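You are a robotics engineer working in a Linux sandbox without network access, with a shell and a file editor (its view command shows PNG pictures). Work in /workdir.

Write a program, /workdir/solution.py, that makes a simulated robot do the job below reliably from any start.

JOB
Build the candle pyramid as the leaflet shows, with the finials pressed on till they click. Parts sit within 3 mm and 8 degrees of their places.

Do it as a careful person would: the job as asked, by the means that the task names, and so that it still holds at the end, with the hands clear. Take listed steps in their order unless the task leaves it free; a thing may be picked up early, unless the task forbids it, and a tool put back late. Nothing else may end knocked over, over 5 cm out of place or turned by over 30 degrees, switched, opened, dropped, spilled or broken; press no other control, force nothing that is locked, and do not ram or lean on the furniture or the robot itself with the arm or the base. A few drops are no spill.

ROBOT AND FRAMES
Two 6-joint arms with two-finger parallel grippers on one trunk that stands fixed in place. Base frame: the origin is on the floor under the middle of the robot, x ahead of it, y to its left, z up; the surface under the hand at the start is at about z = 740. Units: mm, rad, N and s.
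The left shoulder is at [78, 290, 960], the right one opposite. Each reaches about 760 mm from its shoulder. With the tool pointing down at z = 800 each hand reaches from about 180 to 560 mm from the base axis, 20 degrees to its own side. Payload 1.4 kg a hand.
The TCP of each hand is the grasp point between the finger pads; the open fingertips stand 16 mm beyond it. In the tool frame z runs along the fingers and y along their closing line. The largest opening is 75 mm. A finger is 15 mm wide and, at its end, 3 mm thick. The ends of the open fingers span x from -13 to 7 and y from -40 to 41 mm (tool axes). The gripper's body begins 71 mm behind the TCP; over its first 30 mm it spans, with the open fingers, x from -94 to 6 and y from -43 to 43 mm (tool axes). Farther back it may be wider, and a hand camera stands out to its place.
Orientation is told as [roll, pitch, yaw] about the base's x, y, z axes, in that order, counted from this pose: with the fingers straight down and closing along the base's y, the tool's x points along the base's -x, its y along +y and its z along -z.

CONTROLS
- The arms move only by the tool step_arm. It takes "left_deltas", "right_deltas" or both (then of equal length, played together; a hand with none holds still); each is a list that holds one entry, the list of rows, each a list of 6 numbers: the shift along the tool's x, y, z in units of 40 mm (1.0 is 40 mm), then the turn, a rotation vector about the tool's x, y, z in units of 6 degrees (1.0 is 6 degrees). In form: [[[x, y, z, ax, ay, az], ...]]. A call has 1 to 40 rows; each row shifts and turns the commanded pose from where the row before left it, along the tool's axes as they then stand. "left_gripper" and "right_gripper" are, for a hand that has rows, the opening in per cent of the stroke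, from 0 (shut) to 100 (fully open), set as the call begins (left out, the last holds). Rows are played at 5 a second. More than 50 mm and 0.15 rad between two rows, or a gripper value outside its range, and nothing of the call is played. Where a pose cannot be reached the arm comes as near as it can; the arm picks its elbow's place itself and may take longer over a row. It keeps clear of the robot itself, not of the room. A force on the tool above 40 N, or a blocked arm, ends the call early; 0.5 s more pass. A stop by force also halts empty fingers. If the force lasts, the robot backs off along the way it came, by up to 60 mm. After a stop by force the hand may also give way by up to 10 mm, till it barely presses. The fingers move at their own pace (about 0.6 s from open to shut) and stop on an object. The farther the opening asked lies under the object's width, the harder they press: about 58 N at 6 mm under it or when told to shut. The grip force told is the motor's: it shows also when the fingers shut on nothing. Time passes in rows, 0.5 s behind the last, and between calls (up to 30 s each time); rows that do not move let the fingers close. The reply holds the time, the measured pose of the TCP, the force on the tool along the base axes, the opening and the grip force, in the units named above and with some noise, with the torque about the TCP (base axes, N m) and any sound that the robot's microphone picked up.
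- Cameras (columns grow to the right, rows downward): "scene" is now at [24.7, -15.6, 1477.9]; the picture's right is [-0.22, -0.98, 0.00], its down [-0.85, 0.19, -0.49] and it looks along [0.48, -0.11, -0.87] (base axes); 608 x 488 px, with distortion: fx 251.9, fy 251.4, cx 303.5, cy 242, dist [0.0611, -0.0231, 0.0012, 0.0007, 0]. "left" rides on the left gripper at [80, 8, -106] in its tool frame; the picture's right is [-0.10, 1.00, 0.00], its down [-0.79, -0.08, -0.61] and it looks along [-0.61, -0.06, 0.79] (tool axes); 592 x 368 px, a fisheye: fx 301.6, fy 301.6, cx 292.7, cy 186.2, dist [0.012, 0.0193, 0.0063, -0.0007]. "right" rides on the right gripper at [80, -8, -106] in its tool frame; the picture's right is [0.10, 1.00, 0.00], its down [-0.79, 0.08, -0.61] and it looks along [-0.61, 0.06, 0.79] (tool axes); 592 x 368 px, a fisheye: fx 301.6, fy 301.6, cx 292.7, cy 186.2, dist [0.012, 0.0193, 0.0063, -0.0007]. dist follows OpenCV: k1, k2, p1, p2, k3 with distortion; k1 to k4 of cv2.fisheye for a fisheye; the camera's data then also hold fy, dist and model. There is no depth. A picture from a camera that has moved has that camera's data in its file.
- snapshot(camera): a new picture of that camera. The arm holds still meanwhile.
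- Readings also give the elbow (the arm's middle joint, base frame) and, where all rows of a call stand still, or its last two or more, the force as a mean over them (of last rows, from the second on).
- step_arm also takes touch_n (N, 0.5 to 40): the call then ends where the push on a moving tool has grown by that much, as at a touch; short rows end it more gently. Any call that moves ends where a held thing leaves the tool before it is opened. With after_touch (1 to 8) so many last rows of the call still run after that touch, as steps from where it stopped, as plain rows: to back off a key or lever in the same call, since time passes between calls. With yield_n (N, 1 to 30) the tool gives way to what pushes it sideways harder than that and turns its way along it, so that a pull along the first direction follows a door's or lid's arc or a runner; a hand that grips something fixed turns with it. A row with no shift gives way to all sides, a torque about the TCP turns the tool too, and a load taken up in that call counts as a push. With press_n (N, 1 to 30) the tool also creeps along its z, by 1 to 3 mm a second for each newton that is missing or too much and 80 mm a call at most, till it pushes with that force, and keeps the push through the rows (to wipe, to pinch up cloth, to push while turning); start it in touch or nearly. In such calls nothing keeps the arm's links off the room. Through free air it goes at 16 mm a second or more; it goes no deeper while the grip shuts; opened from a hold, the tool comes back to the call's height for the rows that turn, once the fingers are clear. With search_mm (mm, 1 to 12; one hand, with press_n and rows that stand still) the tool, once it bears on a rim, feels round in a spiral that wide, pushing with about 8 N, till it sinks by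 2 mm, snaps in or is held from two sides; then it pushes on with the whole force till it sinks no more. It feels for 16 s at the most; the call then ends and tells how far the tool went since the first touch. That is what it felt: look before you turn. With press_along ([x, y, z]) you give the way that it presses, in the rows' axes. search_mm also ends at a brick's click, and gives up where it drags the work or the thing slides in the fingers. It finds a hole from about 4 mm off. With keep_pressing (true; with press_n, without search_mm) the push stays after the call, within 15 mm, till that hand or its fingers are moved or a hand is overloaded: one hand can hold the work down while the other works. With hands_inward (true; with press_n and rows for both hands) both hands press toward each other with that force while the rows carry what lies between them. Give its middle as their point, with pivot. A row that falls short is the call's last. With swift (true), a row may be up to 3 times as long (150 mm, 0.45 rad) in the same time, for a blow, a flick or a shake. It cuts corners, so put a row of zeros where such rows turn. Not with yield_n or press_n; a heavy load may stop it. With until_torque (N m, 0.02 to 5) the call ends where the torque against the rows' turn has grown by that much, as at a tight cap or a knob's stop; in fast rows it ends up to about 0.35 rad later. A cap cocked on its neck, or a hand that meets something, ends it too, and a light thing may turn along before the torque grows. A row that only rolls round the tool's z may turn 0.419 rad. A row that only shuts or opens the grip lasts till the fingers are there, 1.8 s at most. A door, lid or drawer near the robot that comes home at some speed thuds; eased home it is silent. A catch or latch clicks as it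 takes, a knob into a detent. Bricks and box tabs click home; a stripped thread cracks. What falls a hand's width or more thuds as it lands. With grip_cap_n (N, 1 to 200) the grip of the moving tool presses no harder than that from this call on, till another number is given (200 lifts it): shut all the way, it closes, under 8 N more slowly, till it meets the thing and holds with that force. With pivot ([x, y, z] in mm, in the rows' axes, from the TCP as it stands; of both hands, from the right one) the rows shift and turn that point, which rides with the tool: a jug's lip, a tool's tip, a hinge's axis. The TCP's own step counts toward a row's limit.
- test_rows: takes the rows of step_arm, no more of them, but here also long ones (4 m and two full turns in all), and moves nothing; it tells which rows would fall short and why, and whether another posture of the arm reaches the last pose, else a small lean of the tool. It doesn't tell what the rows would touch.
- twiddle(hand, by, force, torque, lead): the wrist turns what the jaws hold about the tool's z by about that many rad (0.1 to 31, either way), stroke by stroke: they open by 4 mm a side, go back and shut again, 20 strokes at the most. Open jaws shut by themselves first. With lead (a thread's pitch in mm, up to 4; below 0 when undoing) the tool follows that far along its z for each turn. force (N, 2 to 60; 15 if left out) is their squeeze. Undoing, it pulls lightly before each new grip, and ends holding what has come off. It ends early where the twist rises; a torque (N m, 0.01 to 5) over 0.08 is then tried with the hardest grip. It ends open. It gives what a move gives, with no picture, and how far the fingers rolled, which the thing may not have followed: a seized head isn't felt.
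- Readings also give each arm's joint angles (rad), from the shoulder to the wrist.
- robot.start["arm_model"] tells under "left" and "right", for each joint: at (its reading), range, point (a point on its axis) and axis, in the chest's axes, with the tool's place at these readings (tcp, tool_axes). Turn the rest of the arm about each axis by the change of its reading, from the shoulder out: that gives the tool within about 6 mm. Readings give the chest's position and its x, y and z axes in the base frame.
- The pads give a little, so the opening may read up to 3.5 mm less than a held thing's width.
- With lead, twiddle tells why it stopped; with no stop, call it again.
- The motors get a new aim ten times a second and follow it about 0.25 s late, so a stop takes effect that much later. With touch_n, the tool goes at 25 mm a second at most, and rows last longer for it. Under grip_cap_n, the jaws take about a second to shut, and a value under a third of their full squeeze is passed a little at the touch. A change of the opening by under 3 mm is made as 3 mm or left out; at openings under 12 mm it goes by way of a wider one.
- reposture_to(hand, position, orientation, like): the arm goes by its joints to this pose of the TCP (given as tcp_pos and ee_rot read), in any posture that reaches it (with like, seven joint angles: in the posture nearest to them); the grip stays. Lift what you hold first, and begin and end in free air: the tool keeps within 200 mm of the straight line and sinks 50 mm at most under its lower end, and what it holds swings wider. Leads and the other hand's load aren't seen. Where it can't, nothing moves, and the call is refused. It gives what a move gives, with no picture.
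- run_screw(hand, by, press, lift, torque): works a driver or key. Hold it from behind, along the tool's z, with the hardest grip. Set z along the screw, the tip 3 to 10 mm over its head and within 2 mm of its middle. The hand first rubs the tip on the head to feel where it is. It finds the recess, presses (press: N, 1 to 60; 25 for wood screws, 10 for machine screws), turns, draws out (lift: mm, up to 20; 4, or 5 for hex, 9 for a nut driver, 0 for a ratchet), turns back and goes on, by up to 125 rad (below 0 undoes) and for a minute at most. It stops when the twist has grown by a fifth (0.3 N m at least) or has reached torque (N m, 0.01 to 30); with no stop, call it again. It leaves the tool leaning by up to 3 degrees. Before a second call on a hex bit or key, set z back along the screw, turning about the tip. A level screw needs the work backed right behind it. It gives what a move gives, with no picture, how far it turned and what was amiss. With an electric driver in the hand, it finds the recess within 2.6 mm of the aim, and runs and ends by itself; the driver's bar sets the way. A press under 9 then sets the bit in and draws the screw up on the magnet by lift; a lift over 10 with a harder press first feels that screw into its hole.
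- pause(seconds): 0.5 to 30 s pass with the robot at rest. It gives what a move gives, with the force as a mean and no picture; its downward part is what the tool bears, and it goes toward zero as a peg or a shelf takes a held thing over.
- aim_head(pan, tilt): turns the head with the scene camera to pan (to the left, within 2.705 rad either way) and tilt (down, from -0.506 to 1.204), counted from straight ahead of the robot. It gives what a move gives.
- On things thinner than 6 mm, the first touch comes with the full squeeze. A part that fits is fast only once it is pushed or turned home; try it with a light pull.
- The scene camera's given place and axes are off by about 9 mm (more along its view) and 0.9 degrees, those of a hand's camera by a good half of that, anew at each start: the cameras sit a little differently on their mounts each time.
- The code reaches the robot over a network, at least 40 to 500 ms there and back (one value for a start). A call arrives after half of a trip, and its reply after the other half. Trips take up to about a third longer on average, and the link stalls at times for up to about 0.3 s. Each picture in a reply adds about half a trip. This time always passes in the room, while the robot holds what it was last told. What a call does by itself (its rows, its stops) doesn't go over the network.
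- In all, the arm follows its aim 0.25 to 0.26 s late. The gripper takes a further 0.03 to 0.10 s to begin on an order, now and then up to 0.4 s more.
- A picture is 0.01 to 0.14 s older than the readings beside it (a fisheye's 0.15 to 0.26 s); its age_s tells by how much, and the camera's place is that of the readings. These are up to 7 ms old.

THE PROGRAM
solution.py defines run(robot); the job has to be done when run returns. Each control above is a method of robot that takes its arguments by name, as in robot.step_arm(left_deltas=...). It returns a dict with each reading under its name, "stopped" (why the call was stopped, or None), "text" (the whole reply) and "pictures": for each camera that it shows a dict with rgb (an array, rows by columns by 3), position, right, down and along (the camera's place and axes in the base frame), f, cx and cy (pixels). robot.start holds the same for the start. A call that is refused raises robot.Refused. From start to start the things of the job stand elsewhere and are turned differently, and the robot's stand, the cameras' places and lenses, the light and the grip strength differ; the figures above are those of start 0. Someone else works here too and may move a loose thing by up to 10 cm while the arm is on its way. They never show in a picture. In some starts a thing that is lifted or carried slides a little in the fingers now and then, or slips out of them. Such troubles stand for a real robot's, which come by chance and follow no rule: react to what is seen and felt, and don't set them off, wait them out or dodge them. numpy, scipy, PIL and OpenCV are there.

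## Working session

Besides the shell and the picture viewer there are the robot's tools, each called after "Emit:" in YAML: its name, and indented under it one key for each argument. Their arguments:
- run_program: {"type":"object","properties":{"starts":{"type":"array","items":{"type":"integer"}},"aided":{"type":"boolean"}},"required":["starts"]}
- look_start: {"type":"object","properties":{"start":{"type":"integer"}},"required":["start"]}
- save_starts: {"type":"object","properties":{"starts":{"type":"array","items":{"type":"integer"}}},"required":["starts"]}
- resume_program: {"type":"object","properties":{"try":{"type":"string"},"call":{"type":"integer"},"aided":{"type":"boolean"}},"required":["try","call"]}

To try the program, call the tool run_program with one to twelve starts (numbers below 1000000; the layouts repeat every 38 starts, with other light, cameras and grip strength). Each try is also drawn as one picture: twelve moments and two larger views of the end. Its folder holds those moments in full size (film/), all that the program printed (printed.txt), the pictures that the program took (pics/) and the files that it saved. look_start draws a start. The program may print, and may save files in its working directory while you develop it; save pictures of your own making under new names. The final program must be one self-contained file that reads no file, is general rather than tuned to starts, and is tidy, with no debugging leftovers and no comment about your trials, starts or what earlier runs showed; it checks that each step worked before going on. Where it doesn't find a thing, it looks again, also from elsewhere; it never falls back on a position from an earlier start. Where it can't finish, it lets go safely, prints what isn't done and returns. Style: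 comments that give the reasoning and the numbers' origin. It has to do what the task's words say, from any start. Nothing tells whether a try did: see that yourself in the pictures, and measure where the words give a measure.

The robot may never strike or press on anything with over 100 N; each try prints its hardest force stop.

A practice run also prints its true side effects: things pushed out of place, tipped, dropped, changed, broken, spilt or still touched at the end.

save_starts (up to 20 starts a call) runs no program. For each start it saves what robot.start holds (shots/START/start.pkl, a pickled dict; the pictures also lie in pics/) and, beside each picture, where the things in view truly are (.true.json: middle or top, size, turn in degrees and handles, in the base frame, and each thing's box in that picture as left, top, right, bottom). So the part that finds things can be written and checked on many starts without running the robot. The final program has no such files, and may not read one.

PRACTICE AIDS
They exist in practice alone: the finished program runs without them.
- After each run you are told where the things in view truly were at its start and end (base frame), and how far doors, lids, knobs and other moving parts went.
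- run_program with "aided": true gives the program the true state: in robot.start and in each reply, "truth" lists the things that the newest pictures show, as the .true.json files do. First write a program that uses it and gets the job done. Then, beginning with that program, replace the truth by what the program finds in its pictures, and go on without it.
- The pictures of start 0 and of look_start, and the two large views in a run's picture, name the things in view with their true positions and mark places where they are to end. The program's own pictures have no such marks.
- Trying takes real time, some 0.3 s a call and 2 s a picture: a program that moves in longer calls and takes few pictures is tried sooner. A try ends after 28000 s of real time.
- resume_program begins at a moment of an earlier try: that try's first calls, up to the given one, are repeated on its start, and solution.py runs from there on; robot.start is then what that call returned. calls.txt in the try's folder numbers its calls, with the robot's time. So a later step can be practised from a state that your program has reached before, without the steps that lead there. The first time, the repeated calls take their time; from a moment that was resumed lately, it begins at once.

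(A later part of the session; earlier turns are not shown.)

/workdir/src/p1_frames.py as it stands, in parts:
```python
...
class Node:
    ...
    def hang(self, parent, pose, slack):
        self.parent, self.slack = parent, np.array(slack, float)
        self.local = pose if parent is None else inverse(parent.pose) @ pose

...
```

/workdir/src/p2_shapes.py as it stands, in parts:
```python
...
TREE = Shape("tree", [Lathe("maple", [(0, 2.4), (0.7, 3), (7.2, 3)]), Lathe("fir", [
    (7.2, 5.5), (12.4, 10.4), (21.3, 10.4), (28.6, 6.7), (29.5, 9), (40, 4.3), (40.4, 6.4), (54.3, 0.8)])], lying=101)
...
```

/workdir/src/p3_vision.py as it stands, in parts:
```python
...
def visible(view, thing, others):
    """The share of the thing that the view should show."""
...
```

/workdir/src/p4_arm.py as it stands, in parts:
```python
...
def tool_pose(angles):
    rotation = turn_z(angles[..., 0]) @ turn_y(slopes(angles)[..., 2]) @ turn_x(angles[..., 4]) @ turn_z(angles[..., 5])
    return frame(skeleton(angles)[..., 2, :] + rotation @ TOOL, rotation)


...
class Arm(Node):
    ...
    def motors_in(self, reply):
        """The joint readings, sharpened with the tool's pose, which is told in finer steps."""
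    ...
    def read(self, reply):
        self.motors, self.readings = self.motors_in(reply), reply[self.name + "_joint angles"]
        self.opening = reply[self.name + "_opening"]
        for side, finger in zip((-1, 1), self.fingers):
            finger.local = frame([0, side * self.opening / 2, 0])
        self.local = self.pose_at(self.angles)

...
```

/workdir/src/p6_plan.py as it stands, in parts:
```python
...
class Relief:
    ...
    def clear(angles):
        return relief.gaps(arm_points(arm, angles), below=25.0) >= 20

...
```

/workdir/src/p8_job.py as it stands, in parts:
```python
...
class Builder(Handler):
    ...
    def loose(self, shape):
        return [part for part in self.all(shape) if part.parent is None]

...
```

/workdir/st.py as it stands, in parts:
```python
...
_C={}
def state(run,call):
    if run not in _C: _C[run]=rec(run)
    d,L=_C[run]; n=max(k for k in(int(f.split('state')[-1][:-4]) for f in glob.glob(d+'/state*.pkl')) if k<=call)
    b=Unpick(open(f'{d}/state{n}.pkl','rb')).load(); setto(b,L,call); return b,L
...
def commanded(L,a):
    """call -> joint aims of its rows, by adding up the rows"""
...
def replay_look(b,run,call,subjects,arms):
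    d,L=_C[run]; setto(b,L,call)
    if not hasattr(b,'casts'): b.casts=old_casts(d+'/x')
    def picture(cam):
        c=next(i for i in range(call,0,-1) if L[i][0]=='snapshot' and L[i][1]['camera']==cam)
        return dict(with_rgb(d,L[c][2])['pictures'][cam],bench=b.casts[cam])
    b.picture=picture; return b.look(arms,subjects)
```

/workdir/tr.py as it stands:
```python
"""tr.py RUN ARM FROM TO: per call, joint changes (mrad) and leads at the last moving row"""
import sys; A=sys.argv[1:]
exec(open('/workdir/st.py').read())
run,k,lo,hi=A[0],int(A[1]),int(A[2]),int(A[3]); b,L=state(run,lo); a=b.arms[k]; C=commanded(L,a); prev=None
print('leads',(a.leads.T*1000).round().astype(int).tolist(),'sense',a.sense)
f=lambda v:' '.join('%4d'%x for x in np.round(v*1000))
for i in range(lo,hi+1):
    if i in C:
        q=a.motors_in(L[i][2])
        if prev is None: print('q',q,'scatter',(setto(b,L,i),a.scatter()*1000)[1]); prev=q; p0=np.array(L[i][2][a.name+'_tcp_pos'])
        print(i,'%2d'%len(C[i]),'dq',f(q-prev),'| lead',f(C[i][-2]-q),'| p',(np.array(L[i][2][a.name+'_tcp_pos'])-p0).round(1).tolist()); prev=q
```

```bash
cd /workdir && sed -n '1,/^class Arm/p' src/p4_arm.py; for x in "041_start33 0 176 180" "041_start33 0 915 919" "041_start63 1 812 816" "041_start11 1 1367 1372"; do python tr.py $x | cut -c1-190; done
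```

```text
# ---------------------------------------------------------------- arms

# Lengths and ranges follow from the robot's arm model. The joints are, in this order: swivel,
# shoulder, elbow, wrist, sideways wrist and roll, signed so that both arms are alike.
LINKS, KINK = np.array([264.0, np.hypot(60, 245), 74.0]), np.arctan2(60, 245)
TOOL = np.array([44.0, 0.0, 166.4])
# The elbow is kept bent: near straight, the least error in an aim swings it far, or flips it.
LOWEST = np.array([-2.0, -1.535, KINK + 0.3, -1.535, -1.535, -2.059])
HIGHEST = np.array([2.0, 2.059, 3.0, 1.535, 1.535, 2.059])


def slopes(angles):
    """How far upper arm, forearm and wrist link lean from straight up."""
    return np.cumsum(angles[..., 1:4], -1) - [0, KINK, 0]


def skeleton(angles):
    """The elbow and the two wrist joints, counted from the arm's root."""
    out, up = (np.cumsum(LINKS * part(slopes(angles)), -1)[..., None] for part in (np.sin, np.cos))
    return (20 + out) * level(angles[..., :1]) + up * UP


def tool_pose(angles):
    rotation = turn_z(angles[..., 0]) @ turn_y(slopes(angles)[..., 2]) @ turn_x(angles[..., 4]) @ turn_z(angles[..., 5])
    return frame(skeleton(angles)[..., 2, :] + rotation @ TOOL, rotation)


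def tool_angles(pose):
    """The inverse of tool_pose. Out of reach, the elbow comes out straight, which is past its range."""
    joint = pose[..., :3, 3] - pose[..., :3, :3] @ TOOL
    swivel = bearing(joint)
    rest = turn_z(-swivel) @ pose[..., :3, :3]
    slope = np.arctan2(rest[..., 0, 2], rest[..., 2, 2]) % (2 * np.pi)
    out = np.hypot(joint[..., 0], joint[..., 1]) - 20 - LINKS[2] * np.sin(slope)
    up = joint[..., 2] - LINKS[2] * np.cos(slope)
    bend = np.arccos(np.clip((out ** 2 + up ** 2 - LINKS[:2] @ LINKS[:2]) / (2 * LINKS[0] * LINKS[1]), -1, 1))
    shoulder = np.arctan2(out, up) - np.arctan2(LINKS[1] * np.sin(bend), LINKS[0] + LINKS[1] * np.cos(bend))
    return np.stack([swivel, shoulder, bend + KINK, slope - shoulder - bend - KINK,
                     -np.arcsin(rest[..., 1, 2].clip(-1, 1)), np.arctan2(rest[..., 1, 0], rest[..., 1, 1])], -1)


def leeway(angles):
    """How far the joints are from the ends of their ranges, at the least."""
    return np.minimum(angles - LOWEST, HIGHEST - angles).min(-1)


def weight_levers(angles):
    """About how the hand's weight loads each joint, scaled to a range of order one."""
    sines = np.sin(slopes(angles))
    wrist = (LINKS[2] + 80 * np.cos(angles[..., 4])) * sines[..., 2]
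    elbow = wrist + LINKS[1] * sines[..., 1]
    shoulder = elbow + LINKS[0] * sines[..., 0]
    sideways = np.sin(angles[..., 4]) * np.cos(slopes(angles)[..., 2])
    return np.stack([0 * wrist, (shoulder - 350) / 400, elbow / 250 - 1, wrist / 150, sideways, 0 * wrist], -1)


def between(start, end, count):
    return start + (end - start) * np.arange(1, count + 1)[:, None] / count


def strides(start, end, length, angle):
    """How many steps of at most that length and turn the tool needs between two sets of joint angles."""
    poses = tool_pose(np.linspace(start, end, 7))
    steps = twist_of(inverse(poses[:-1]) @ poses[1:]).reshape(-1, 2, 3)
    return int((6 * np.linalg.norm(steps, axis=2) / [length, angle]).max()) + 1


class Calibration:
    """What an arm's readings get wrong, as numbers in units of their usual size."""
    SIZES = np.r_[np.array([1.5, 1.5, 1.5, 4, 2.5, 3]) * DEG,   # zero of each joint
                  np.full(4, 0.7 * DEG),                        # sag of the four loaded joints
                  np.full(3, 0.001),                            # play of the wrist's joints
                  12, 12, 5,                                    # place of the arm's root
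                  sigmas(1, 3, 0.25, 0.1)]                      # the tool, where its camera sees it
    USUAL_PLAY = np.array([3.3, 0, 0, 2.2, 2.2, 1.5]) / 1000

    def __init__(self, side, numbers):
        self.numbers = numbers
        self.zeros, sag, play, root, seat = np.split(numbers * self.SIZES, [6, 10, 13, 16])
        self.sag, self.play = np.r_[0, sag, 0], self.USUAL_PLAY + np.r_[0, 0, 0, play]
        self.root, self.seat = root + [60, 300 * side, 960], twist(seat)

    def pose(self, angles):
        return shifted(tool_pose(angles + self.zeros + self.sag * weight_levers(angles)), self.root) @ self.seat

    def angles(self, pose):
        true = tool_angles(shifted(pose @ inverse(self.seat), -self.root))
        angles = true - self.zeros
        angles -= self.sag * weight_levers(angles - self.sag * weight_levers(angles))
        return np.where(true[..., 2:3] > KINK + 1e-3, angles, true)


class Stopped(Trouble):
    """The robot ended a move before its last row."""


class Arm(Node):
leads [[2, 2, 5, -13, -1, 1], [12, 21, 15, 26, 24, 19]] sense [ 1 -1 -1  1 -1  1]
q [-0.05  0.79  1.03  1.45 -0.23  0.89] scatter [2.01 3.54 6.24 3.7  1.51 2.02]
176  6 dq    0    0    0    0    0    0 | lead   10   30    4   63   -9    9 | p [0.0, 0.0, 0.0]
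177  6 dq    0    0   -1    1    0    0 | lead   11    3    6   71   -9    9 | p [-0.1, 0.1, 0.1]
178  6 dq    3    0    0    0    0    0 | lead    9    3    5   74  -10    9 | p [-0.2, 1.2, 0.0]
179  6 dq   -2    0    0    0    0    0 | lead  -14    3    5   78  -10   10 | p [0.0, 0.3, 0.0]
180  6 dq    0    0    0    0    0    0 | lead    5    4    5   80   -9    9 | p [-0.1, 0.3, 0.2]
leads [[5, -10, 20, -23, 9, 10], [27, 10, 13, 21, 19, 12]] sense [ 1 -1 -1  1 -1  1]
q [-0.94  0.93  0.84  0.43 -0.3  -0.2 ] scatter [1.86 4.3  8.02 4.48 1.75 1.65]
915  6 dq    0    0    0    0    0    0 | lead    0  -95  118  -87  -16   -2 | p [0.0, 0.0, 0.0]
916  6 dq   -5  -16   17   -5    8    0 | lead  -36  -95  116  -83   28   -2 | p [-4.6, -1.8, 3.8]
917  6 dq    5  -13   11    5   -4    0 | lead    1  -98  120  -51  -19   -2 | p [-3.3, 2.9, 6.5]
918  6 dq   -3  -18  -13   -5    2    0 | lead  -37  -88  143  -83  -22   -2 | p [-3.6, -1.0, 24.5]
919  7 dq    4   58   -3   12   -7    0 | lead  -21  -53  123  -57  -11   -2 | p [-2.1, 2.7, -12.4]
leads [[2, 1, -29, 7, 3, 4], [9, 23, 16, 25, 20, 18]] sense [ 1 -1 -1 -1 -1 -1]
q [ 0.47  0.95  0.76  0.63 -0.02  0.  ] scatter [1.87 4.84 9.23 5.05 1.7  1.69]
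812  6 dq    0    0    0    0    0    0 | lead  -10   72 -102   20  -12  -13 | p [0.0, 0.0, 0.0]
813  6 dq   -1    8  -22    3    0    0 | lead  -10   70  -92   57   16   12 | p [2.9, 0.9, 3.3]
814  5 dq    0  -47   40  -35    0    0 | lead    6  -10  -64   14   16   12 | p [3.5, 1.1, 21.2]
815  6 dq    0   54  -38   31    0    0 | lead    6   62  -96   59   16   11 | p [3.2, 0.8, -1.4]
816  6 dq    0  -34   18    3    0    0 | lead    5   -3 -115   57   16   11 | p [0.2, -0.5, 12.0]
leads [[-3, 9, -14, 6, -4, -1], [7, 24, 19, 26, 13, 14]] sense [ 1 -1 -1 -1  1  1]
q [ 0.31  1.    1.37  0.89  0.32 -1.24] scatter [2.01 2.93 4.6  3.08 1.51 2.05]
1367  5 dq    0    0    0    0    0    0 | lead  -13   54  -23  -30    9    2 | p [0.0, 0.0, 0.0]
1368  5 dq    0    0    0    0    0    0 | lead   -1   60  -22  -35   24    2 | p [0.1, 0.2, -0.1]
1369  5 dq    5    3    0    0   13    0 | lead   -5   61  -22  -43   16    2 | p [0.2, 0.3, -0.1]
1370  5 dq    0    0    0   -2    0    0 | lead  -15   64  -23  -47    9    2 | p [0.4, 0.5, -0.1]
1371  5 dq    1    0    0    0    0    0 | lead  -18   66  -22  -53    9    2 | p [0.6, 0.7, -0.1]
1372  5 dq   -1    1   -2    1    0    0 | lead  -19   68  -21  -58    9    2 | p [0.8, 0.2, -0.1]
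```

```bash
cd /workdir && grep -h "HEARD\|pin " runs/041_start33/log.txt runs/041_start63/log.txt | grep -v snap | cut -c1-200; cat > tmp/q.py <<'E'
exec(open('/workdir/st.py').read())
np.set_printoptions(precision=1,suppress=True,linewidth=150)
for run,k in(('041_start33',0),('041_start63',1),('041_start44',1)):
    b,L=state(run,900); a=b.arms[k]; print(run,'zeros',a.calibration.zeros*1000,'sag',a.calibration.sag*1000)
    if '44' in run: break
    C=commanded(L,a); last=-99
    for i in C:
        q=a.motors_in(L[i][2])
        if abs(q-a.parked).max()<.1 and i-last>50: last=i; print(i,((C[i][-1]-q)*1000).round().astype(int),tool_pose(C[i][-1])[:3,3]-tool_pose(q)[:3,3])
E
python tmp/q.py
```

```text
   1   pin left [-0.19  0.22 -0.38  0.28  0.12 -0.09] None
   3   pin right [ 0.55  0.47 -0.81  1.2   0.08 -0.41] None
 911   pin right [-0.04 -1.47  1.94 -1.27  1.56  1.63] None
 989  HEARD None stopped in row 4 (left hand): the arm was blocked (hand on something outside); the commanded pose is now the measured one
 998   pin left [ 3.2  -1.5  -2.85  3.86  2.88  6.12] None
1168   pin right [-0.65 -1.81 15.33 -5.02 -0.2  -0.05] None
   1   pin left [0. 0. 0. 0. 0. 0.] None
   3   pin right [ 0.09  0.21 -0.32  1.11 -0.07  0.01] None
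041_start33 zeros [ 11.9 -12.1  18.1  72.5 -27.5 -88.6] sag [ 0.  17.5 -9.1 15.8  4.5  0. ]
2 [ 4 -6 -1 -6 13  6] [1.7 0.4 2.1]
133 [ 6  4  1 -3 -9 10] [-1.7  3.2 -1.3]
189 [ 7 -3  9 10 -9 10] [-5.9 -0.1 -1.2]
309 [ 5 -3 -1 -5 -7  5] [-0.8  3.2  1.3]
380 [  7 -10  14  -8  -5  11] [-3.3  1.6 -0.8]
643 [16 -7 17 -2 -3 21] [-6.9  2.6 -2.4]
702 [ 10 -10   8  -3 -10  17] [-4.5  3.   0.7]
859 [11 -8 18 -2 -3 18] [-5.9  0.9 -2.3]
928 [ 22   8  -5 -31   6  32] [ 2.6 10.9 -0.7]
1061 [  7   3 -13   8 -11   6] [-1.8  4.1  2.6]
1166 [ 15  -3 -17  -3  13  12] [1.5 5.2 5. ]
1277 [ 16   5 -14   1  16  22] [0.2 4.1 2.2]
041_start63 zeros [  5.9 -10.2  20.   50.2  30.6  18.4] sag [ 0.  12.5  3.9  2.3  9.9  0. ]
4 [10 -2  2 -8  8 12] [2.5 0.8 0. ]
60 [ 2 -1 -7  5  8 -7] [-0.5 -1.2  2.1]
136 [ 2 -2 -5  6  8 -7] [-1.  -0.5  1.7]
265 [  7  -2 -10  11  13  -1] [-0.3  0.2  3.1]
372 [ 7 -4 -9  8  9  3] [0.4 0.6 3.3]
430 [13 -6  4  4 11  4] [-0.2  3.   0.6]
527 [ 7 -8 -3  6 10  3] [-0.3  1.1  2.9]
587 [  4 -12   3   6  15   5] [-2.8  0.9  2.7]
681 [10 -6 -5  7 14 -1] [-0.   0.9  3. ]
841 [ 12  -9 -25  11  12  32] [4.1 0.5 8.9]
1147 [ 12 -14  -8  16  15   8] [-1.   2.9  5.9]
041_start44 zeros [-13.3  -4.8  25.2  59.7 -39.5  36.4] sag [ 0.  17.2  0.7  8.7 -3.7  0. ]
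```

```bash
cd /workdir && for x in "041_start33 0 900 928" "041_start63 1 806 826"; do python tr.py $x | cut -c1-190; done; cat > tmp/q.py <<'E'
exec(open('/workdir/st.py').read())
b,L=state('041_start33',900)
for i in(913,914): print(i,L[i][0],list(L[i][1]),L[i][2]['text'][:700])
E
python tmp/q.py
```

```text
leads [[-5, -19, 18, -21, -6, -1], [14, 24, 17, 22, 21, 17]] sense [ 1 -1 -1 -1 -1  1]
q [ 0.69  0.08  1.65  1.22 -0.01 -0.03] scatter [2.46 2.75 3.89 2.84 1.54 2.44]
909 26 dq    0    0    0    0    0    0 | lead   31  -15   34   -7   -6    5 | p [0.0, 0.0, 0.0]
913 35 dq -1625  842 -836 -760 -272 -159 | lead  -37  -27   94  -88  -18  -12 | p [186.2, -687.0, -34.9]
914  6 dq  -12   10   12  -24   -9  -10 | lead  -36  -72  114  -88  -19  -12 | p [182.1, -693.3, -42.3]
915  6 dq    6   -1   14  -12   -4    0 | lead    0  -95  118  -87  -16   -2 | p [185.5, -690.1, -45.7]
916  6 dq   -5  -16   17   -5    8    0 | lead  -36  -95  116  -83   28   -2 | p [180.9, -691.9, -41.9]
917  6 dq    5  -13   11    5   -4    0 | lead    1  -98  120  -51  -19   -2 | p [182.2, -687.2, -39.2]
918  6 dq   -3  -18  -13   -5    2    0 | lead  -37  -88  143  -83  -22   -2 | p [181.9, -691.1, -21.2]
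919  7 dq    4   58   -3   12   -7    0 | lead  -21  -53  123  -57  -11   -2 | p [183.4, -687.4, -58.1]
920  6 dq   -7  -49   16   -6    6    0 | lead  -37  -92  136  -89   25   -2 | p [178.4, -690.0, -33.1]
921  6 dq    9   -4   17   -6   -3    0 | lead    7  -90  121  -84  -18   -2 | p [182.3, -684.8, -36.9]
922  5 dq  -15   30  -40   63    0    0 | lead  -30  -17   93  -24   -7   -2 | p [171.9, -687.1, -49.0]
923  5 dq    7   -2  -61   -6    0    0 | lead    8  -89  113  -85   -7   -2 | p [181.6, -692.9, -21.9]
924  5 dq    0   -2    8    5    0    0 | lead   -1  -90  158  -58   -7   -2 | p [180.4, -691.2, -24.7]
925  5 dq    0   14    3    8    0    0 | lead    0  -20  150  -62   -7   -2 | p [179.4, -689.9, -35.7]
926  5 dq    0   -1   -1    1    0    0 | lead   -1  -92  141  -55   -7   -2 | p [179.4, -689.8, -34.8]
927  5 dq    0   -3    9    2    0    0 | lead    0  -90  135  -55   -7   -2 | p [178.2, -688.6, -36.9]
928 35 dq 1633 -887  913  702  279  179 | lead   31  -15   37   -5   40   42 | p [-7.9, -7.1, -5.4]
leads [[2, 1, -29, 7, 3, 4], [9, 23, 16, 25, 20, 18]] sense [ 1 -1 -1 -1 -1 -1]
q [ 0.21  0.61  2.24 -0.54 -0.14 -0.11] scatter [2.26 2.92 3.15 3.02 1.96 1.89]
806  4 dq    0    0    0    0    0    0 | lead    8   -4  -17    3    3   13 | p [0.0, 0.0, 0.0]
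807  9 dq    0  -96  -20  115    0    0 | lead    8  -39  -27   40    1   13 | p [2.8, 0.8, 29.8]
809 15 dq    0 -315 -177  477    0    0 | lead    9  -24  -37   45    1   13 | p [4.7, 1.1, 156.8]
810 14 dq  256  726 -1274  564  122  117 | lead   12   68  -94   65   27   20 | p [127.2, 174.7, 189.0]
811  6 dq    1   24  -19   20    5    0 | lead   -9   64  -85   56   24   12 | p [126.5, 173.8, 179.1]
812  6 dq    0    1    5   -3   -3    0 | lead  -10   72 -102   20  -12  -13 | p [126.2, 173.9, 177.1]
813  6 dq   -1    8  -22    3    0    0 | lead  -10   70  -92   57   16   12 | p [129.1, 174.8, 180.4]
814  5 dq    0  -47   40  -35    0    0 | lead    6  -10  -64   14   16   12 | p [129.7, 175.0, 198.3]
815  6 dq    0   54  -38   31    0    0 | lead    6   62  -96   59   16   11 | p [129.4, 174.7, 175.7]
816  6 dq    0  -34   18    3    0    0 | lead    5   -3 -115   57   16   11 | p [126.4, 173.4, 189.1]
817  6 dq    0   22  -20   -1    0    0 | lead    5   71  -97   58   16  -13 | p [129.2, 174.9, 183.8]
818  5 dq    1    9   38   -9    0    0 | lead    5   60  -67    5   16   11 | p [124.4, 173.1, 164.7]
819  5 dq    0  -42   37  -44    0    0 | lead    5   -7  -66   16   16   11 | p [127.1, 174.5, 181.7]
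820  5 dq    1    6    1   -1    2    0 | lead    5   70 -108   29   14   11 | p [127.0, 174.6, 177.7]
821  5 dq    0   13  -10    1   -2    0 | lead    6   59  -99   27   17   11 | p [128.2, 175.3, 173.8]
822  5 dq    0   -9   16   -9    0    0 | lead    5  -18  -47    4   16   11 | p [127.6, 175.0, 174.6]
823  5 dq    0   -1    5    1    0    0 | lead    6   25 -111   26   15   11 | p [126.7, 174.3, 173.0]
824  5 dq    0    0  -21    0    0    0 | lead    6   24  -92   27   16   11 | p [130.2, 175.7, 181.3]
825  4 dq    0   22  -23   12    1    0 | lead  -11   70  -94   62   15   11 | p [131.2, 176.3, 175.1]
826  5 dq    1    5   21   -1    8    0 | lead    4   62  -55    5   27   11 | p [128.4, 173.9, 163.6]
913 step_arm ['left_deltas', 'left_gripper'] time_s: 1942.2
left_tcp_pos: [474.0, -199.4, 963.8]
left_ee_rot: [0.025, -0.97, -0.621]
left_wrist_force: [-2.6, 2.9, 0.3]
left_ft_torque: [0.05, 0.06, -0.08]
left_opening: 28.6
left_finger_force: 0.0
left_joint angles: [0.939, 0.925, 0.0, 0.813, 0.461, 1.855, 0.185]
left_elbow: [195.8, 113.9, 1118.8]
right_tcp_pos: [296.5, -496.0, 999.1]
right_ee_rot: [0.002, -0.237, -0.708]
right_wrist_force: [2.2, -2.5, 2.8]
right_ft_torque: [0.0, -0.07, -0.08]
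right_opening: 25.5
right_finger_force: 0.1
right_joint angles: [-0.693, 0.082, 0.0, 1.649, 1.171, 1.573, 0.014]
right_elbow: [92.1, -327.0, 1223.0]
left joints allow a turn about the tool's z of: [2.269, -1.745]
chest position: [-0.0, 0.0, 960.1]

914 step_arm ['left_deltas'] time_s: 1944.0
left_tcp_pos: [469.9, -205.7, 956.4]
left_ee_rot: [0.017, -0.974, -0.614]
left_wrist_force: [-0.8, -1.2, 0.8]
left_ft_torque: [-0.02, -0.02, -0.12]
left_opening: 28.6
left_finger_force: 0.0
left_joint angles: [0.951, 0.935, 0.0, 0.826, 0.438, 1.864, 0.195]
left_elbow: [195.1, 111.0, 1117.1]
right_tcp_pos: [296.5, -496.0, 999.1]
right_ee_rot: [0.002, -0.237, -0.708]
right_wrist_force: [1.7, -1.6, 2.9]
right_ft_torque: [-0.03, 0.0, -0.03]
right_opening: 25.5
right_finger_force: 0.1
right_joint angles: [-0.693, 0.082, 0.0, 1.649, 1.171, 1.573, 0.014]
right_elbow: [92.1, -327.0, 1223.0]
left joints allow a turn about the tool's z of: [2.269, -1.745]
chest position: [-0.0, 0.0, 960
```

```bash
cd /workdir && cat > tmp/q.py <<'E'
exec(open('/workdir/st.py').read())
np.set_printoptions(precision=2,suppress=True,linewidth=150)
for f in sorted(glob.glob('/workdir/runs/04[1]_*')+glob.glob('/workdir/runs/03[68]_*')):
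    run=f.split('/')[-1]
    try: b,L=state(run,100)
    except Exception as e: continue
    for a in b.arms:
        Q=np.array([r[a.name+'_joint angles'] for _,_,r in L if a.name+'_joint angles' in r])
        if Q[:,4].max()>1.41: print(run,a.name,'max',Q[:,4].max(),'n near',(Q[:,4]>Q[:,4].max()-.005).sum(),'zero %.3f'%a.calibration.zeros[3], Q[Q[:,4].argmax()])
    _C.clear()
print(L[0][2]['arm_model']['left'] if 0 else '')
E
python tmp/q.py
```

```text
036_start10 left max 1.497 n near 1 zero 0.029 [-0.06  0.58  0.    0.93  1.5   1.58  0.44]
036_start10 right max 1.503 n near 1 zero 0.033 [0.49 0.77 0.   0.63 1.5  1.46 0.23]
036_start12 left max 1.48 n near 1 zero 0.103 [ 0.26  0.39  0.    1.27  1.48  1.47 -1.4 ]
036_start12 right max 1.496 n near 3 zero -0.117 [-0.2   0.69  0.    1.18  1.5   1.02  1.37]
036_start14 left max 1.482 n near 1 zero -0.027 [0.52 0.74 0.   0.69 1.48 1.51 0.34]
036_start14 right max 1.506 n near 4 zero 0.003 [-0.07  0.57  0.    0.96  1.51  1.52 -0.15]
036_start15 left max 1.468 n near 2 zero 0.029 [ 0.26  0.39  0.    1.27  1.47  1.47 -1.4 ]
036_start15 right max 1.506 n near 4 zero -0.033 [ 0.3   0.74  0.    1.11  1.51  0.46 -1.75]
036_start17 left max 1.485 n near 2 zero 0.006 [ 0.27  0.48  0.    1.15  1.49  1.42 -1.44]
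036_start17 right max 1.47 n near 3 zero 0.033 [ 0.15  0.2   0.    1.95  1.47  1.66 -0.08]
036_start19 left max 1.494 n near 1 zero -0.030 [0.73 0.26 0.   1.54 1.49 1.52 0.58]
036_start19 right max 1.482 n near 1 zero 0.046 [ 1.08  0.66  0.    1.1   1.48  1.08 -1.86]
036_start2 left max 1.477 n near 1 zero -0.010 [ 0.26  0.4   0.    1.25  1.48  1.46 -1.4 ]
036_start2 right max 1.513 n near 1 zero 0.033 [ 0.67  0.42  0.    1.28  1.51  1.78 -0.66]
036_start20 left max 1.496 n near 1 zero 0.001 [-0.7   0.09  0.    1.34  1.5   1.57  0.  ]
036_start20 right max 1.501 n near 1 zero 0.017 [0.3  0.4  0.   1.44 1.5  1.33 0.64]
036_start4 left max 1.477 n near 1 zero 0.014 [ 0.26  0.38  0.    1.27  1.48  1.47 -1.39]
036_start4 right max 1.494 n near 4 zero -0.039 [ 0.32  0.79  0.    1.14  1.49  0.67 -1.78]
036_start6 left max 1.496 n near 1 zero -0.027 [ 0.2   0.56  0.    1.05  1.5   1.66 -0.6 ]
036_start6 right max 1.477 n near 3 zero 0.075 [ 0.27  0.39  0.    1.26  1.48  1.47 -1.39]
036_start8 left max 1.468 n near 1 zero 0.046 [ 0.26  0.39  0.    1.26  1.47  1.47 -1.4 ]
036_start8 right max 1.482 n near 1 zero -0.124 [0.48 0.61 0.   0.92 1.48 1.45 0.19]
036_start9 left max 1.487 n near 4 zero 0.017 [0.52 0.79 0.   0.6  1.49 1.43 0.14]
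036_start9 right max 1.506 n near 2 zero -0.001 [-0.06  0.58  0.    0.94  1.51  1.56 -0.15]
038_start21 left max 1.494 n near 1 zero -0.055 [0.41 0.07 0.   1.57 1.49 1.56 0.4 ]
038_start21 right max 1.504 n near 1 zero 0.017 [-0.08  0.71  0.    1.06  1.5   1.02  1.19]
038_start23 left max 1.473 n near 1 zero -0.003 [ 0.26  0.38  0.    1.27  1.47  1.47 -1.4 ]
038_start23 right max 1.497 n near 2 zero 0.010 [ 0.36  0.73  0.    1.18  1.5   1.7  -0.35]
038_start24 left max 1.504 n near 1 zero 0.023 [0.46 0.69 0.   0.75 1.5  1.41 0.06]
038_start24 right max 1.513 n near 2 zero -0.011 [0.4  0.76 0.   0.87 1.51 1.33 0.44]
038_start26 left max 1.517 n near 3 zero -0.031 [ 0.19  0.63  0.    1.1   1.52  2.08 -1.18]
038_start26 right max 1.48 n near 1 zero -0.054 [ 0.71  0.61  0.    1.07  1.48  1.98 -1.52]
038_start27 left max 1.473 n near 1 zero 0.067 [ 0.26  0.39  0.    1.26  1.47  1.47 -1.39]
038_start27 right max 1.506 n near 1 zero -0.006 [0.35 0.6  0.   1.11 1.51 1.33 0.52]
038_start29 left max 1.475 n near 1 zero -0.022 [ 0.26  0.39  0.    1.26  1.48  1.47 -1.4 ]
038_start29 right max 1.497 n near 3 zero 0.016 [ 0.41  0.35  0.    1.63  1.5   1.66 -0.23]
038_start30 left max 1.492 n near 3 zero -0.029 [0.53 0.75 0.   0.68 1.49 1.44 0.27]
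038_start30 right max 1.497 n near 1 zero -0.099 [0.46 0.62 0.   0.91 1.5  1.5  0.46]
038_start32 left max 1.511 n near 1 zero -0.020 [ 1.2   0.65  0.    0.93  1.51  1.74 -1.8 ]
038_start32 right max 1.478 n near 2 zero 0.107 [0.77 0.26 0.   1.52 1.48 1.48 0.76]
038_start33 left max 1.478 n near 1 zero 0.078 [0.77 0.25 0.   1.52 1.48 1.49 0.77]
038_start33 right max 1.492 n near 3 zero -0.049 [ 0.33  0.68  0.    1.17  1.49  0.5  -1.79]
038_start34 left max 1.496 n near 3 zero 0.005 [-0.71  0.09  0.    1.32  1.5   1.56  0.01]
038_start34 right max 1.487 n near 2 zero -0.058 [0.7  0.24 0.   1.56 1.49 1.42 0.82]
038_start35 left max 1.477 n near 2 zero 0.087 [ 0.26  0.39  0.    1.26  1.48  1.48 -1.39]
038_start35 right max 1.487 n near 1 zero 0.015 [ 0.64  0.51  0.    1.26  1.49  1.64 -0.44]
038_start36 left max 1.496 n near 1 zero -0.033 [-0.7   0.09  0.    1.32  1.5   1.57 -0.  ]
038_start36 right max 1.51 n near 3 zero 0.013 [0.31 0.41 0.   1.51 1.51 1.32 0.44]
041_start11 left max 1.473 n near 3 zero 0.043 [0.5  0.73 0.   0.68 1.47 1.42 0.18]
041_start11 right max 1.499 n near 3 zero -0.029 [-0.71  0.08  0.    1.31  1.5   1.56 -0.01]
041_start24 left max 1.504 n near 1 zero 0.022 [0.56 0.73 0.   0.7  1.5  1.41 0.12]
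041_start24 right max 1.491 n near 1 zero -0.027 [0.71 0.29 0.   1.48 1.49 1.52 0.55]
041_start30 left max 1.475 n near 1 zero -0.034 [ 0.26  0.39  0.    1.26  1.48  1.47 -1.39]
041_start30 right max 1.492 n near 3 zero -0.111 [ 0.52  0.49  0.    1.27  1.49  1.59 -0.05]
041_start33 left max 1.478 n near 2 zero 0.073 [0.76 0.26 0.   1.52 1.48 1.49 0.76]
041_start33 right max 1.513 n near 1 zero -0.040 [ 0.55  0.47  0.    1.15  1.51  1.6  -0.19]
041_start37 left max 1.482 n near 2 zero 0.037 [0.76 0.26 0.   1.52 1.48 1.49 0.76]
041_start37 right max 1.471 n near 2 zero -0.007 [ 0.27  0.39  0.    1.26  1.47  1.47 -1.4 ]
041_start44 left max 1.494 n near 1 zero -0.026 [0.72 0.27 0.   1.52 1.49 1.49 0.55]
041_start44 right max 1.478 n near 4 zero 0.060 [0.14 0.4  0.   1.43 1.48 1.14 1.03]
041_start46 left max 1.492 n near 1 zero 0.051 [0.12 0.64 0.   0.92 1.49 1.21 1.17]
041_start46 right max 1.47 n near 1 zero -0.161 [ 0.27  0.39  0.    1.27  1.47  1.47 -1.39]
041_start48 left max 1.499 n near 2 zero 0.032 [0.21 0.15 0.   1.47 1.5  1.57 0.2 ]
041_start48 right max 1.497 n near 1 zero 0.040 [0.5  0.76 0.   0.65 1.5  1.45 0.23]
041_start55 left max 1.466 n near 1 zero 0.008 [ 0.26  0.39  0.    1.27  1.47  1.47 -1.39]
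041_start55 right max 1.497 n near 1 zero 0.041 [ 0.07  0.04  0.    2.07  1.5   1.81 -0.35]
041_start57 left max 1.492 n near 1 zero -0.026 [0.72 0.24 0.   1.55 1.49 1.52 0.57]
041_start57 right max 1.47 n near 1 zero 0.053 [ 0.27  0.39  0.    1.26  1.47  1.47 -1.39]
041_start63 left max 1.471 n near 1 zero 0.025 [ 0.26  0.38  0.    1.28  1.47  1.47 -1.4 ]
041_start63 right max 1.48 n near 1 zero 0.050 [0.77 0.25 0.   1.52 1.48 1.48 0.76]
041_start77 left max 1.478 n near 1 zero 0.003 [ 0.26  0.39  0.    1.27  1.48  1.47 -1.4 ]
041_start77 right max 1.518 n near 2 zero 0.026 [ 0.01  0.69  0.    0.92  1.52  1.72 -0.89]
```

```bash
cd /workdir && cat src/p5_survey.py
```

```text
# ---------------------------------------------------------------- survey

# Looks for either hand: x, y to its own side, z, then in degrees the heading toward the middle,
# the lean and a sideways tilt. They cover the bench, turn every joint both ways, and stay
# 80 mm over the tallest part, more than an arm is off before it is calibrated.
SURVEY = [(230, 330, 990, 0, -7, 0), (430, 330, 1010, -10, 8, 0), (520, 230, 1000, 60, 30, -15),
          (420, 230, 1000, 95, 6, 0), (400, 60, 1000, 85, 12, -10), (420, 60, 1010, 10, 10, 10),
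          (235, 70, 990, 0, -7, 0), (380, 110, 1000, -65, 5, 15), (330, 220, 980, 40, 35, 0)]
LARGE = BASE, CROWN, WHEEL, TURNTABLE, LONG_RACK, WIDE_RACK
# Where in their racks the feet of the long parts may stand.
RACKED = [(CANDLE, WIDE_RACK, [(x, y, 4) for x in (-27, 27) for y in (-72, -24, 24, 72)]),
          (PILLAR, WIDE_RACK, [(x, y, 13) for x in (-27, 27) for y in (-72, -24, 24, 72)]),
          (SHAFT, LONG_RACK, [(0, y, 4) for y in (-94.5, 94.5)])]
COUNTS = {**dict.fromkeys(LARGE, 1), CANDLE: 4, PILLAR: 4, SHAFT: 1, TREE: 4, FINIAL: 4, LEAFLET: 1}
LEVELS = 0, 22, 9, 31, 139  # where a part may come to lie: bench, base or rack, a loose disc, turntable, crown
STANDING, SEATED = sigmas(1.5, 0.2, 0.2, 2), sigmas(0.3, 0.3, 0.15, 4)


def double(thing, slack, pose=None):
    """A stand-in for the thing, for fits that are not to move it."""
    other = Thing(thing.shape, thing.pose if pose is None else pose, slack)
    other.members = thing, *thing.members
    return other


class Shot:
    """A hand's picture with the readings beside it and the fits of the things that it shows."""

    def __init__(self, arm, picture):
        self.arm, self.motors, self.sense, self.fits = arm, arm.motors, arm.sense, {}
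        self.view = View(picture, arm.mount, FIXED, arm)

    def place_view(self, slack):
        calibration = self.arm.calibration
        self.view.hang(None, calibration.pose(self.motors - calibration.play * self.sense) @ self.arm.mount, slack)
        self.view.screens = [screen for screen in self.view.screens if screen.parent] + self.arm.body()


def find_mount(arm, shots):
    """Finds how the camera sits on the hand, from the fingers in its pictures."""
    camera = Node(arm.mount, sigmas(4, 4, 0.6, 0.6), arm)
    for shot in shots:
        shot.view.hang(camera, camera.pose, FIXED)
    for _ in range(2):
        fits = measure([(shot.view, finger) for shot in shots[::-2] for finger in arm.fingers], arm.hand)
        camera.slack = sigmas(1, 1, 0.3, 0.3)
    if np.median([fit.quality for fit in fits]) < GOOD:
        raise Trouble(f"the {arm.name} camera does not show its fingers")
    arm.mount = camera.local
    for shot in shots:
        shot.view.screen_with(arm.hand)
        shot.place_view(FIXED)


def calibrate(shots):
    """Finds the arms' errors and the things' places on the bench that best explain all fits."""
    rows = [(shot, thing, fit) for shot in shots for thing, fit in shot.fits.items()]
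    arms = list(dict.fromkeys(shot.arm for shot, _, _ in rows))
    things = list(dict.fromkeys(thing for _, thing, _ in rows))
    of_arm = np.array([arms.index(shot.arm) for shot, _, _ in rows])
    of_thing = [things.index(thing) for _, thing, _ in rows]
    motors, sense = np.array([(shot.motors, shot.sense) for shot, _, _ in rows]).swapaxes(0, 1)
    unseen = inverse(np.array([shot.arm.mount @ fit.pose for shot, _, fit in rows]))
    strengths, axes = np.linalg.eigh([fit.information for _, _, fit in rows])
    weights = axes * np.sqrt(strengths.clip(0))[:, None]
    before, size = np.array([thing.pose for thing in things]), len(Calibration.SIZES)

    def unpacked(numbers):
        steps = numbers[size * len(arms):].reshape(-1, 3) * [20, 20, 0.3]
        return ([Calibration(arm.side, numbers[size * k:size * (k + 1)]) for k, arm in enumerate(arms)],
                frame(before[:, :3, 3] + steps * [1, 1, 0], turn_z(steps[:, 2]) @ before[:, :3, :3]))

    def misfits(numbers, trust):
        calibrations, poses = unpacked(numbers)
        tools = np.array([each.pose(motors - each.play * sense) for each in calibrations])[of_arm, range(len(rows))]
        errors = np.einsum("ni,nij->nj", twist_of(unseen @ inverse(tools) @ poses[of_thing]), weights)
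        return np.r_[(errors * trust).ravel(), numbers]

    numbers, trust = np.concatenate([arm.calibration.numbers for arm in arms] + [np.zeros(3 * len(things))]), 0.1
    for _ in range(3):
        numbers = least_squares(misfits, numbers, args=(trust,), max_nfev=3, x_scale=10.0).x
        errors = misfits(numbers, 1.0)[:6 * len(rows)].reshape(-1, 6)
        # An arm repeats itself less well than a fit does, and a fit that is far off is a wrong one.
        trust = 0.4 / np.sqrt(1 + (errors ** 2).sum(1, keepdims=True) / 12 ** 2)
    calibrations, poses = unpacked(numbers)
    for arm, calibration in zip(arms, calibrations):
        arm.calibration = calibration
        arm.drop_trim()
    for thing, pose in zip(things, poses):
        thing.hang(None, pose, STANDING)


def map_bench(evidence):
    """Over the grid: where the bench is bare, and heights for whatever else stands about."""
    green, grey = (evidence.slices(colour, 0).sum(0) for colour in ("bench", "grey"))
    seen = green[..., 1]
    bare = green[..., 0] > 0.6 * seen + 0.1
    unknown = ndimage.binary_opening((seen > 1.5) & (green[..., 0] + grey[..., 0] < 0.25 * seen), np.ones((3, 3)))
    unknown[:np.argmax(bare.sum(1) > 80) + 3] = False   # the floor before the bench
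    beside = ~ndimage.binary_dilation(bare.sum(0) > 10, iterations=30)  # the next table's kit has tall rods
    return bare, np.maximum(55 * unknown, 180 * beside)


class Bench:
    """What is known of the bench: the arms, the things on it and the pictures taken of it."""

    def __init__(self, robot):
        self.robot, self.arms = robot, [Arm(robot, "left"), Arm(robot, "right")]
        self.things, self.views = [], []
        self.casts = {camera: bench_tint(picture["rgb"]) for camera, picture in robot.start["pictures"].items()}
        self.bare = self.clutter = np.zeros(GRID.shape[:2])
        self.homes = {}         # where a thing stood before it was slid aside
        self.mirages = []       # where a closer look did not show a part
        self.mishaps = []       # the poses of the hands when there was trouble
        self.random = np.random.default_rng(0)

    def all(self, shape):
        return [thing for thing in self.things if thing.shape is shape]

    def one(self, shape):
        if not self.all(shape):
            raise Changed(f"the {shape.name} is not to be seen")
        return self.all(shape)[0]

    def whole(self, thing):
        """The thing with the parts that sit on it. Trees and wheel may turn, so they do not count for the base."""
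        parts = tuple(part for part in self.things if part.foot is not None and thing in part.parent.chain()
                      and part.shape is not WHEEL and (part.shape is not TREE or part.parent is thing))
        for part in parts:
            part.reseat()
        return joined(thing, parts) if parts else thing

    def large(self):
        return [self.whole(thing) for thing in self.things if thing.shape in LARGE and not thing.parent]

    def picture(self, camera):
        return dict(self.robot.snapshot(camera=camera)["pictures"][camera], bench=self.casts[camera])

    def head_view(self):
        picture = self.picture("scene")
        axes = Rotation.from_matrix(np.transpose([picture["right"], picture["down"], picture["along"]]))
        view = View(picture, frame(picture["position"], axes.as_matrix()), sigmas(12, 8, 0.8, 1.2))
        return self.anchored(view)

    def anchored(self, view):
        """The view, with its pose corrected by the large things that it shows."""
        measure([(view, double(thing, STANDING)) for thing in self.large()], self.things)
        view.slack = sigmas(1, 1 if self.things else 6, 0.1, 0.1)
        return view

    def survey(self, pan):
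        """Calibrates both arms on the large things, then finds all the others. With a pan, all looks are varied."""
        self.things, shots = [], []
        for arm in self.arms:
            arm.calibration = Calibration(arm.side, np.zeros(len(Calibration.SIZES)))
            arm.sweep(arm.parked, 75)
        self.robot.aim_head(pan=pan, tilt=1.05)
        overview = self.head_view()
        for shape in LARGE:
            self.find(shape, [overview], shape.rests())
        base = self.one(BASE)
        for arm in self.arms:
            own = self.tour(arm, pan != 0)
            find_mount(arm, own)
            own.sort(key=lambda shot: -visible(shot.view, base, []))
            for shot in own:
                known = sum(len(other.fits) > 1 for other in own)
                self.sight(shot, sigmas(16, 10, 3, 2.5) / (1 + known), sigmas(4, 0.1, 0.1, 8) / (1 + known))
                if len(shot.fits) > 1 and known < 4:
                    calibrate(shots + own)
            if sum(len(shot.fits) > 0 for shot in own) < 6:
                raise Trouble(f"the {arm.name} camera shows too little to calibrate its arm")
            shots += own
            calibrate(shots)
        for shot in shots:
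            self.sight(shot, sigmas(2, 2, 0.3, 0.3), STANDING)
        calibrate(shots)
        for shot in shots:
            shot.place_view(sigmas(0.7, 0.7, 0.1, 0.1))
        # What the hands do not see clearly as well was a false find of the head's coarse picture.
        self.things = [thing for thing in self.things
                       if sum(shot.fits[thing].quality > 0.6 for shot in shots if thing in shot.fits) > 1]
        self.views = [self.head_view()] + [shot.view for shot in shots]
        self.find_missing()

    def find_missing(self):
        for shape in LARGE:
            self.find(shape, self.views, shape.rests())
        # The leaflet has the wall's colour, so only its edges tell where behind the base it stands.
        behind = [(0, frame(base.place + [x, y, 0])) for base in self.all(BASE) for x in (160, 210) for y in range(-120, 121, 60)]
        self.find(LEAFLET, self.views[:1], [], behind)
        for shape, rack, feet in RACKED:
            # A part that was brushed may be left leaning in its hole.
            for leans in ([np.zeros(3)], 13 * DEG * level(np.arange(0, 360, 90) * DEG)):
                holes = [(0, frame(foot, turn(lean))) for thing in self.all(rack)
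                         for foot in moved(thing.pose, np.array(feet)) for lean in leans]
                self.find(shape, self.views, [], holes)
        for shaft, rack in itertools.product(self.all(SHAFT), self.all(LONG_RACK)):
            if not self.all(SLEEVE):
                self.things.append(Thing(SLEEVE, inverse(rack.pose) @ frame([*shaft.place[:2], TABLE]), FIXED, rack))
        for height, shape in itertools.product(LEVELS, (TREE, FINIAL, CANDLE, PILLAR, SHAFT)):
            self.find(shape, self.views, shape.rests(height))
        self.bare, self.clutter = map_bench(Evidence(self.views, self.things))

    def take_stock(self):
        """Looks over the bench again, from new places, forgets what is gone and looks for what is missing."""
        self.views = [self.head_view()]
        for arm in self.arms:
            for shot in self.tour(arm, True) if arm.held is None else ():
                shot.view.screen_with(arm.hand)
                shot.place_view(sigmas(2, 2, 0.3, 0.3))
                self.views.append(self.anchored(shot.view))
        for thing in [thing for thing in self.things if not thing.parent and thing.shape is not LEAFLET]:
            whole = self.whole(thing)
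            group = [other for other in self.things if thing in other.chain()]
            self.things = [other for other in self.things if other not in group]
            quality, pose = self.try_place(whole.shape, thing.pose, 0.4)
            if quality < GOOD and whole.members:
                # What is built on the base goes along with it.
                places = Evidence(self.views, self.things).likely_poses(whole.shape, [frame(rotation=pose[:3, :3])])
                quality, pose = max([(quality, pose)] + [self.try_place(whole.shape, place, 1.0) for _, place in places[:3]],
                                    key=lambda trial: trial[0])
            if quality > 0.7 * GOOD or whole.members:
                thing.hang(None, pose, STANDING)
                self.things += group
            else: note("  gone", thing.shape.name, thing.middle, quality)  #DEV
        for part in self.fallen():
            self.things = [thing for thing in self.things if part not in thing.chain()]
        self.find_missing()

    def fallen(self):
        """The loosely standing parts of the pyramid that the latest pictures ought to show and do not."""
        def quality(part):
            views = [view for view in self.best_views(part, self.views) if visible(view, part, self.things) > 0.4]
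            fits = measure([(view, double(part, 2 * SEATED)) for view in views], self.things)
            return max([fit.quality for fit in fits if fit.count > 2 * Fit.FEWEST] or [GOOD])

        qualities = {part: quality(part) for shape in (TREE, PILLAR, CANDLE) for part in self.all(shape) if part.foot is not None}
        note("  fallen", *["%s%d" % (part.shape.name[:2], 100 * q) for part, q in qualities.items()])  #DEV
        return [part for part in qualities if qualities[part] < 0.65 * GOOD]

    def try_place(self, shape, pose, doubt):
        views = self.best_views(Thing(shape, pose, FIXED), self.views)
        return self.try_pose(shape, pose, views, doubt) if views else (GOOD, pose)

    def tour(self, arm, varied):
        shots, rise = [], max([0] + [thing.top - TABLE - 170 for thing in self.things
                                     if thing.shape is not LEAFLET and thing.parent not in self.arms])
        for x, y, z, *degrees in SURVEY + varied * self.random.uniform(-1, 1, (len(SURVEY), 6)) * [20, 30, 0, 15, 3, 0]:
            heading, lean, tilt = np.array(degrees) * DEG * [-arm.side, 1, arm.side]
            angles = arm.angles_at(frame([x, y * arm.side, z + rise], attitude(heading, lean) @ turn_x(tilt)))
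            if leeway(angles) > 0.04 or not varied:
                arm.sweep(angles, 75)
                shots.append(Shot(arm, self.picture(arm.name)))
        arm.sweep(arm.parked)
        return shots

    def sight(self, shot, view_slack, thing_slack):
        """Fits the things in one of the survey's pictures. Their places are left to the calibration."""
        shot.place_view(view_slack)
        shown = [thing for thing in self.things if visible(shot.view, thing, []) > 0.45]
        fits = measure([(shot.view, double(thing, thing_slack)) for thing in shown], shown)
        shot.fits = {thing: fit for thing, fit in zip(shown, fits) if fit.quality > GOOD}

    def find(self, shape, views, rests, places=None):
        """Looks for the things of that shape that are not known yet: in those resting poses, or at those places."""
        found, count = [], COUNTS[shape] - len(self.all(shape))
        if count > 0 and places is None:
            taller = [thing for thing in self.things if thing.top > TABLE + moved(rests[0], shape.middle)[2]]
            places = Evidence(views, taller).likely_poses(shape, rests)[:count + 3]
        for score, pose in places if count > 0 else ():
            thing = Thing(shape, pose, FIXED)
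            best = self.best_views(thing, views)
            if best:
                pose = max((self.try_pose(shape, guess, best[:2], 1.0) for guess in guesses(shape, pose, rests)),
                           key=lambda trial: trial[0])[1]
                score -= 0.2 * sum(np.linalg.norm(thing.middle - mirage) < 15 for mirage in self.mirages)
                found.append((*self.try_pose(shape, pose, best, 0.4), score))
        if found: note("  find", shape.name, *["%.2f/%.2f@%s" % (q, s, moved(p, shape.middle).round().astype(int).tolist()) for q, p, s in sorted(found, key=lambda t: -t[0] - t[2])[:count + 1]])  #DEV
        for quality, pose, score in sorted(found, key=lambda trial: -trial[0] - trial[2]):
            thing = Thing(shape, pose, STANDING)
            # Slim outlines fit other things' edges by chance with up to 0.48.
            if quality > (0.5 if shape.lying else GOOD) and len(self.all(shape)) < COUNTS[shape] and self.can_be(thing):
                self.things.append(thing)

    def can_be(self, thing):
        """Whether the thing rests on something and is not within another."""
        skin = moved(thing.pose, thing.shape.skin[::5])
        borne = skin[:, 2].min() < TABLE + 6
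        for other in self.things:
            outer, inner = other.shape.distance(moved(inverse(other.pose), np.r_[skin, (skin + thing.middle) / 2])).reshape(2, -1)
            if (inner < 0).mean() > 0.3 or other.shape is thing.shape and np.linalg.norm(thing.middle - other.middle) < 14:
                return False
            borne |= outer.min() < 5 and other.shape is not LEAFLET
        return borne

    def best_views(self, thing, views):
        merits = [visible(view, thing, self.things) ** 2 / np.linalg.norm(view.place - thing.middle) for view in views]
        return [views[k] for k in np.argsort(merits)[:-6:-1] if merits[k] > 0.2 * max(merits)]

    def try_pose(self, shape, pose, views, doubt):
        """Fits the shape near the pose in the views; gives the mean quality and the fitted pose."""
        leaning = 0.2 < tilt_of(pose) < 1.4     # that leaves more freedom, so it has to fit better
        propped = leaning or tilt_of(pose) > 1 and not shape.is_small
        slack = sigmas(max(5, shape.reach / 10), 3 if propped else 0.3, 8 if propped else 0.5, 15 if shape.reach < 110 else 6)
        thing, before = Thing(shape, pose, doubt * slack), [view.local for view in views]
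        fits = measure([(view, thing) for view in views], self.things)
        for view, local in zip(views, before):
            view.local = local
        return np.mean([fit.quality for fit in fits]) - 0.06 * leaning, thing.pose


def guesses(shape, pose, rests):
    """The poses to try at a place that the colours point to, since they say little about the turn."""
    middle = moved(pose, shape.middle) * [1, 1, 0] + UP * TABLE
    if not rests:
        return [pose]
    if shape.is_small:
        rests = rests + [shape.resting(60 * DEG, rests[0][2, 3])] * (shape is TREE)     # it may have toppled against a rack
        return [frame(middle, turn_z(spin * DEG)) @ rest for rest in rests for spin in range(0, 360 if tilt_of(rest) else 1, 45)]
    spins = [0, 180] if tilt_of(pose) else np.arange(3) * 120 / shape.repeats if shape.repeats > 2 else [0]
    return [frame(middle, turn_z(spin * DEG)) @ shifted(pose, -middle) for spin in spins]
```

```bash
cd /workdir && cat > tmp/q.py <<'E'
exec(open('/workdir/st.py').read())
for run,n,I in(('041_start44','right',(750,752,756,762,766,767,769,772,780)),('041_start33','left',(173,174,175,180,186))):
    b,L=state(run,I[0])
    for i in I:
        r=L[i][2]
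        if n+'_wrist_force' in r: print(i,r[n+'_wrist_force'],r[n+'_ft_torque'],r[n+'_joint angles'],r[n+'_tcp_pos'],[l[:200] for l in r['text'].split('\n') if ':' not in l[:40] or 'row' in l][:3])
b,L=state('041_start48',562); t=b.loose(TREE)[0]; p=t.pose
print(replay_look(b,'041_start48',562,[t],[b.arms[0]])); t.hang(None,p,t.slack); print(visible(b.views[0],t,b.things))
E
python tmp/q.py
```

```text
750 [-2.3, -1.1, -1.4] [0.01, -0.31, 0.03] [0.264, 0.97, 0.0, 0.949, 1.443, 1.564, 0.047] [438.6, -194.4, 857.1] ["right joints allow a turn about the tool's z of: [2.094, -2.094]"]
752 [2.5, 1.8, -1.2] [0.06, -0.37, 0.01] [0.264, 0.97, 0.0, 0.962, 1.445, 1.574, 0.047] [436.0, -196.8, 855.5] ["right joints allow a turn about the tool's z of: [2.094, -2.094]"]
756 [4.6, 1.1, -1.2] [0.06, -0.46, 0.04] [0.262, 0.965, 0.0, 0.962, 1.445, 1.573, 0.047] [436.0, -197.2, 856.8] ["right joints allow a turn about the tool's z of: [2.094, -2.094]"]
762 [-4.5, -1.3, -2.1] [0.13, -0.6, 0.05] [0.264, 0.967, 0.0, 0.962, 1.445, 1.573, 0.045] [435.9, -196.9, 856.7] ["right joints allow a turn about the tool's z of: [2.094, -2.094]"]
766 [-9.3, -3.9, 0.0] [0.0, -0.17, 0.0] [0.258, 1.164, 0.0, 0.805, 1.436, 1.571, 0.047] [452.0, -194.1, 804.0] ["right joints allow a turn about the tool's z of: [1.92, -2.094]"]
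769 [-2.4, -2.1, -0.6] [0.06, -0.52, 0.11] [0.253, 1.211, 0.0, 0.71, 1.438, 1.578, 0.019] [469.5, -194.4, 799.7] ["right joints allow a turn about the tool's z of: [2.094, -2.094]"]
772 [-10.4, -2.8, -2.0] [0.11, -0.55, 0.07] [0.255, 1.208, 0.0, 0.728, 1.438, 1.576, 0.026] [465.4, -194.5, 798.6] ["right joints allow a turn about the tool's z of: [2.094, -2.094]"]
780 [-0.1, 0.1, -1.7] [0.08, -0.62, 0.01] [0.253, 1.206, 0.0, 0.731, 1.438, 1.574, 0.024] [465.0, -194.8, 798.9] ["right joints allow a turn about the tool's z of: [2.094, -2.094]"]
173 [1.4, -0.8, -1.0] [-0.12, -0.06, 0.02] [-0.702, 0.108, 0.0, 1.644, 1.21, 1.571, 0.0] [288.9, 493.8, 992.8] ["right joints allow a turn about the tool's z of: [2.094, -2.094]"]
174 [-6.8, 0.4, -2.9] [-0.06, -0.28, 0.08] [0.045, 0.789, 0.0, 1.028, 1.45, 1.806, -0.887] [466.2, 353.9, 921.9] ["left joints allow a turn about the tool's z of: [1.047, -0.349]"]
175 [-7.6, 0.4, -2.6] [-0.04, -0.34, 0.08] [0.049, 0.791, 0.0, 1.028, 1.45, 1.805, -0.887] [466.5, 352.0, 921.7] ["left joints allow a turn about the tool's z of: [1.047, -0.349]"]
180 [-3.4, -1.5, -2.3] [-0.06, -0.5, 0.08] [0.047, 0.792, 0.0, 1.028, 1.452, 1.805, -0.887] [466.0, 352.5, 921.1] ["left joints allow a turn about the tool's z of: [1.047, -0.175]"]
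186 [3.3, -0.6, -0.3] [-0.08, -0.56, 0.12] [0.047, 0.791, 0.0, 1.028, 1.452, 1.805, -0.887] [465.7, 352.5, 921.3] ["left joints allow a turn about the tool's z of: [1.047, 0.0]"]
[[0.42]]
0.16666666666666666
```

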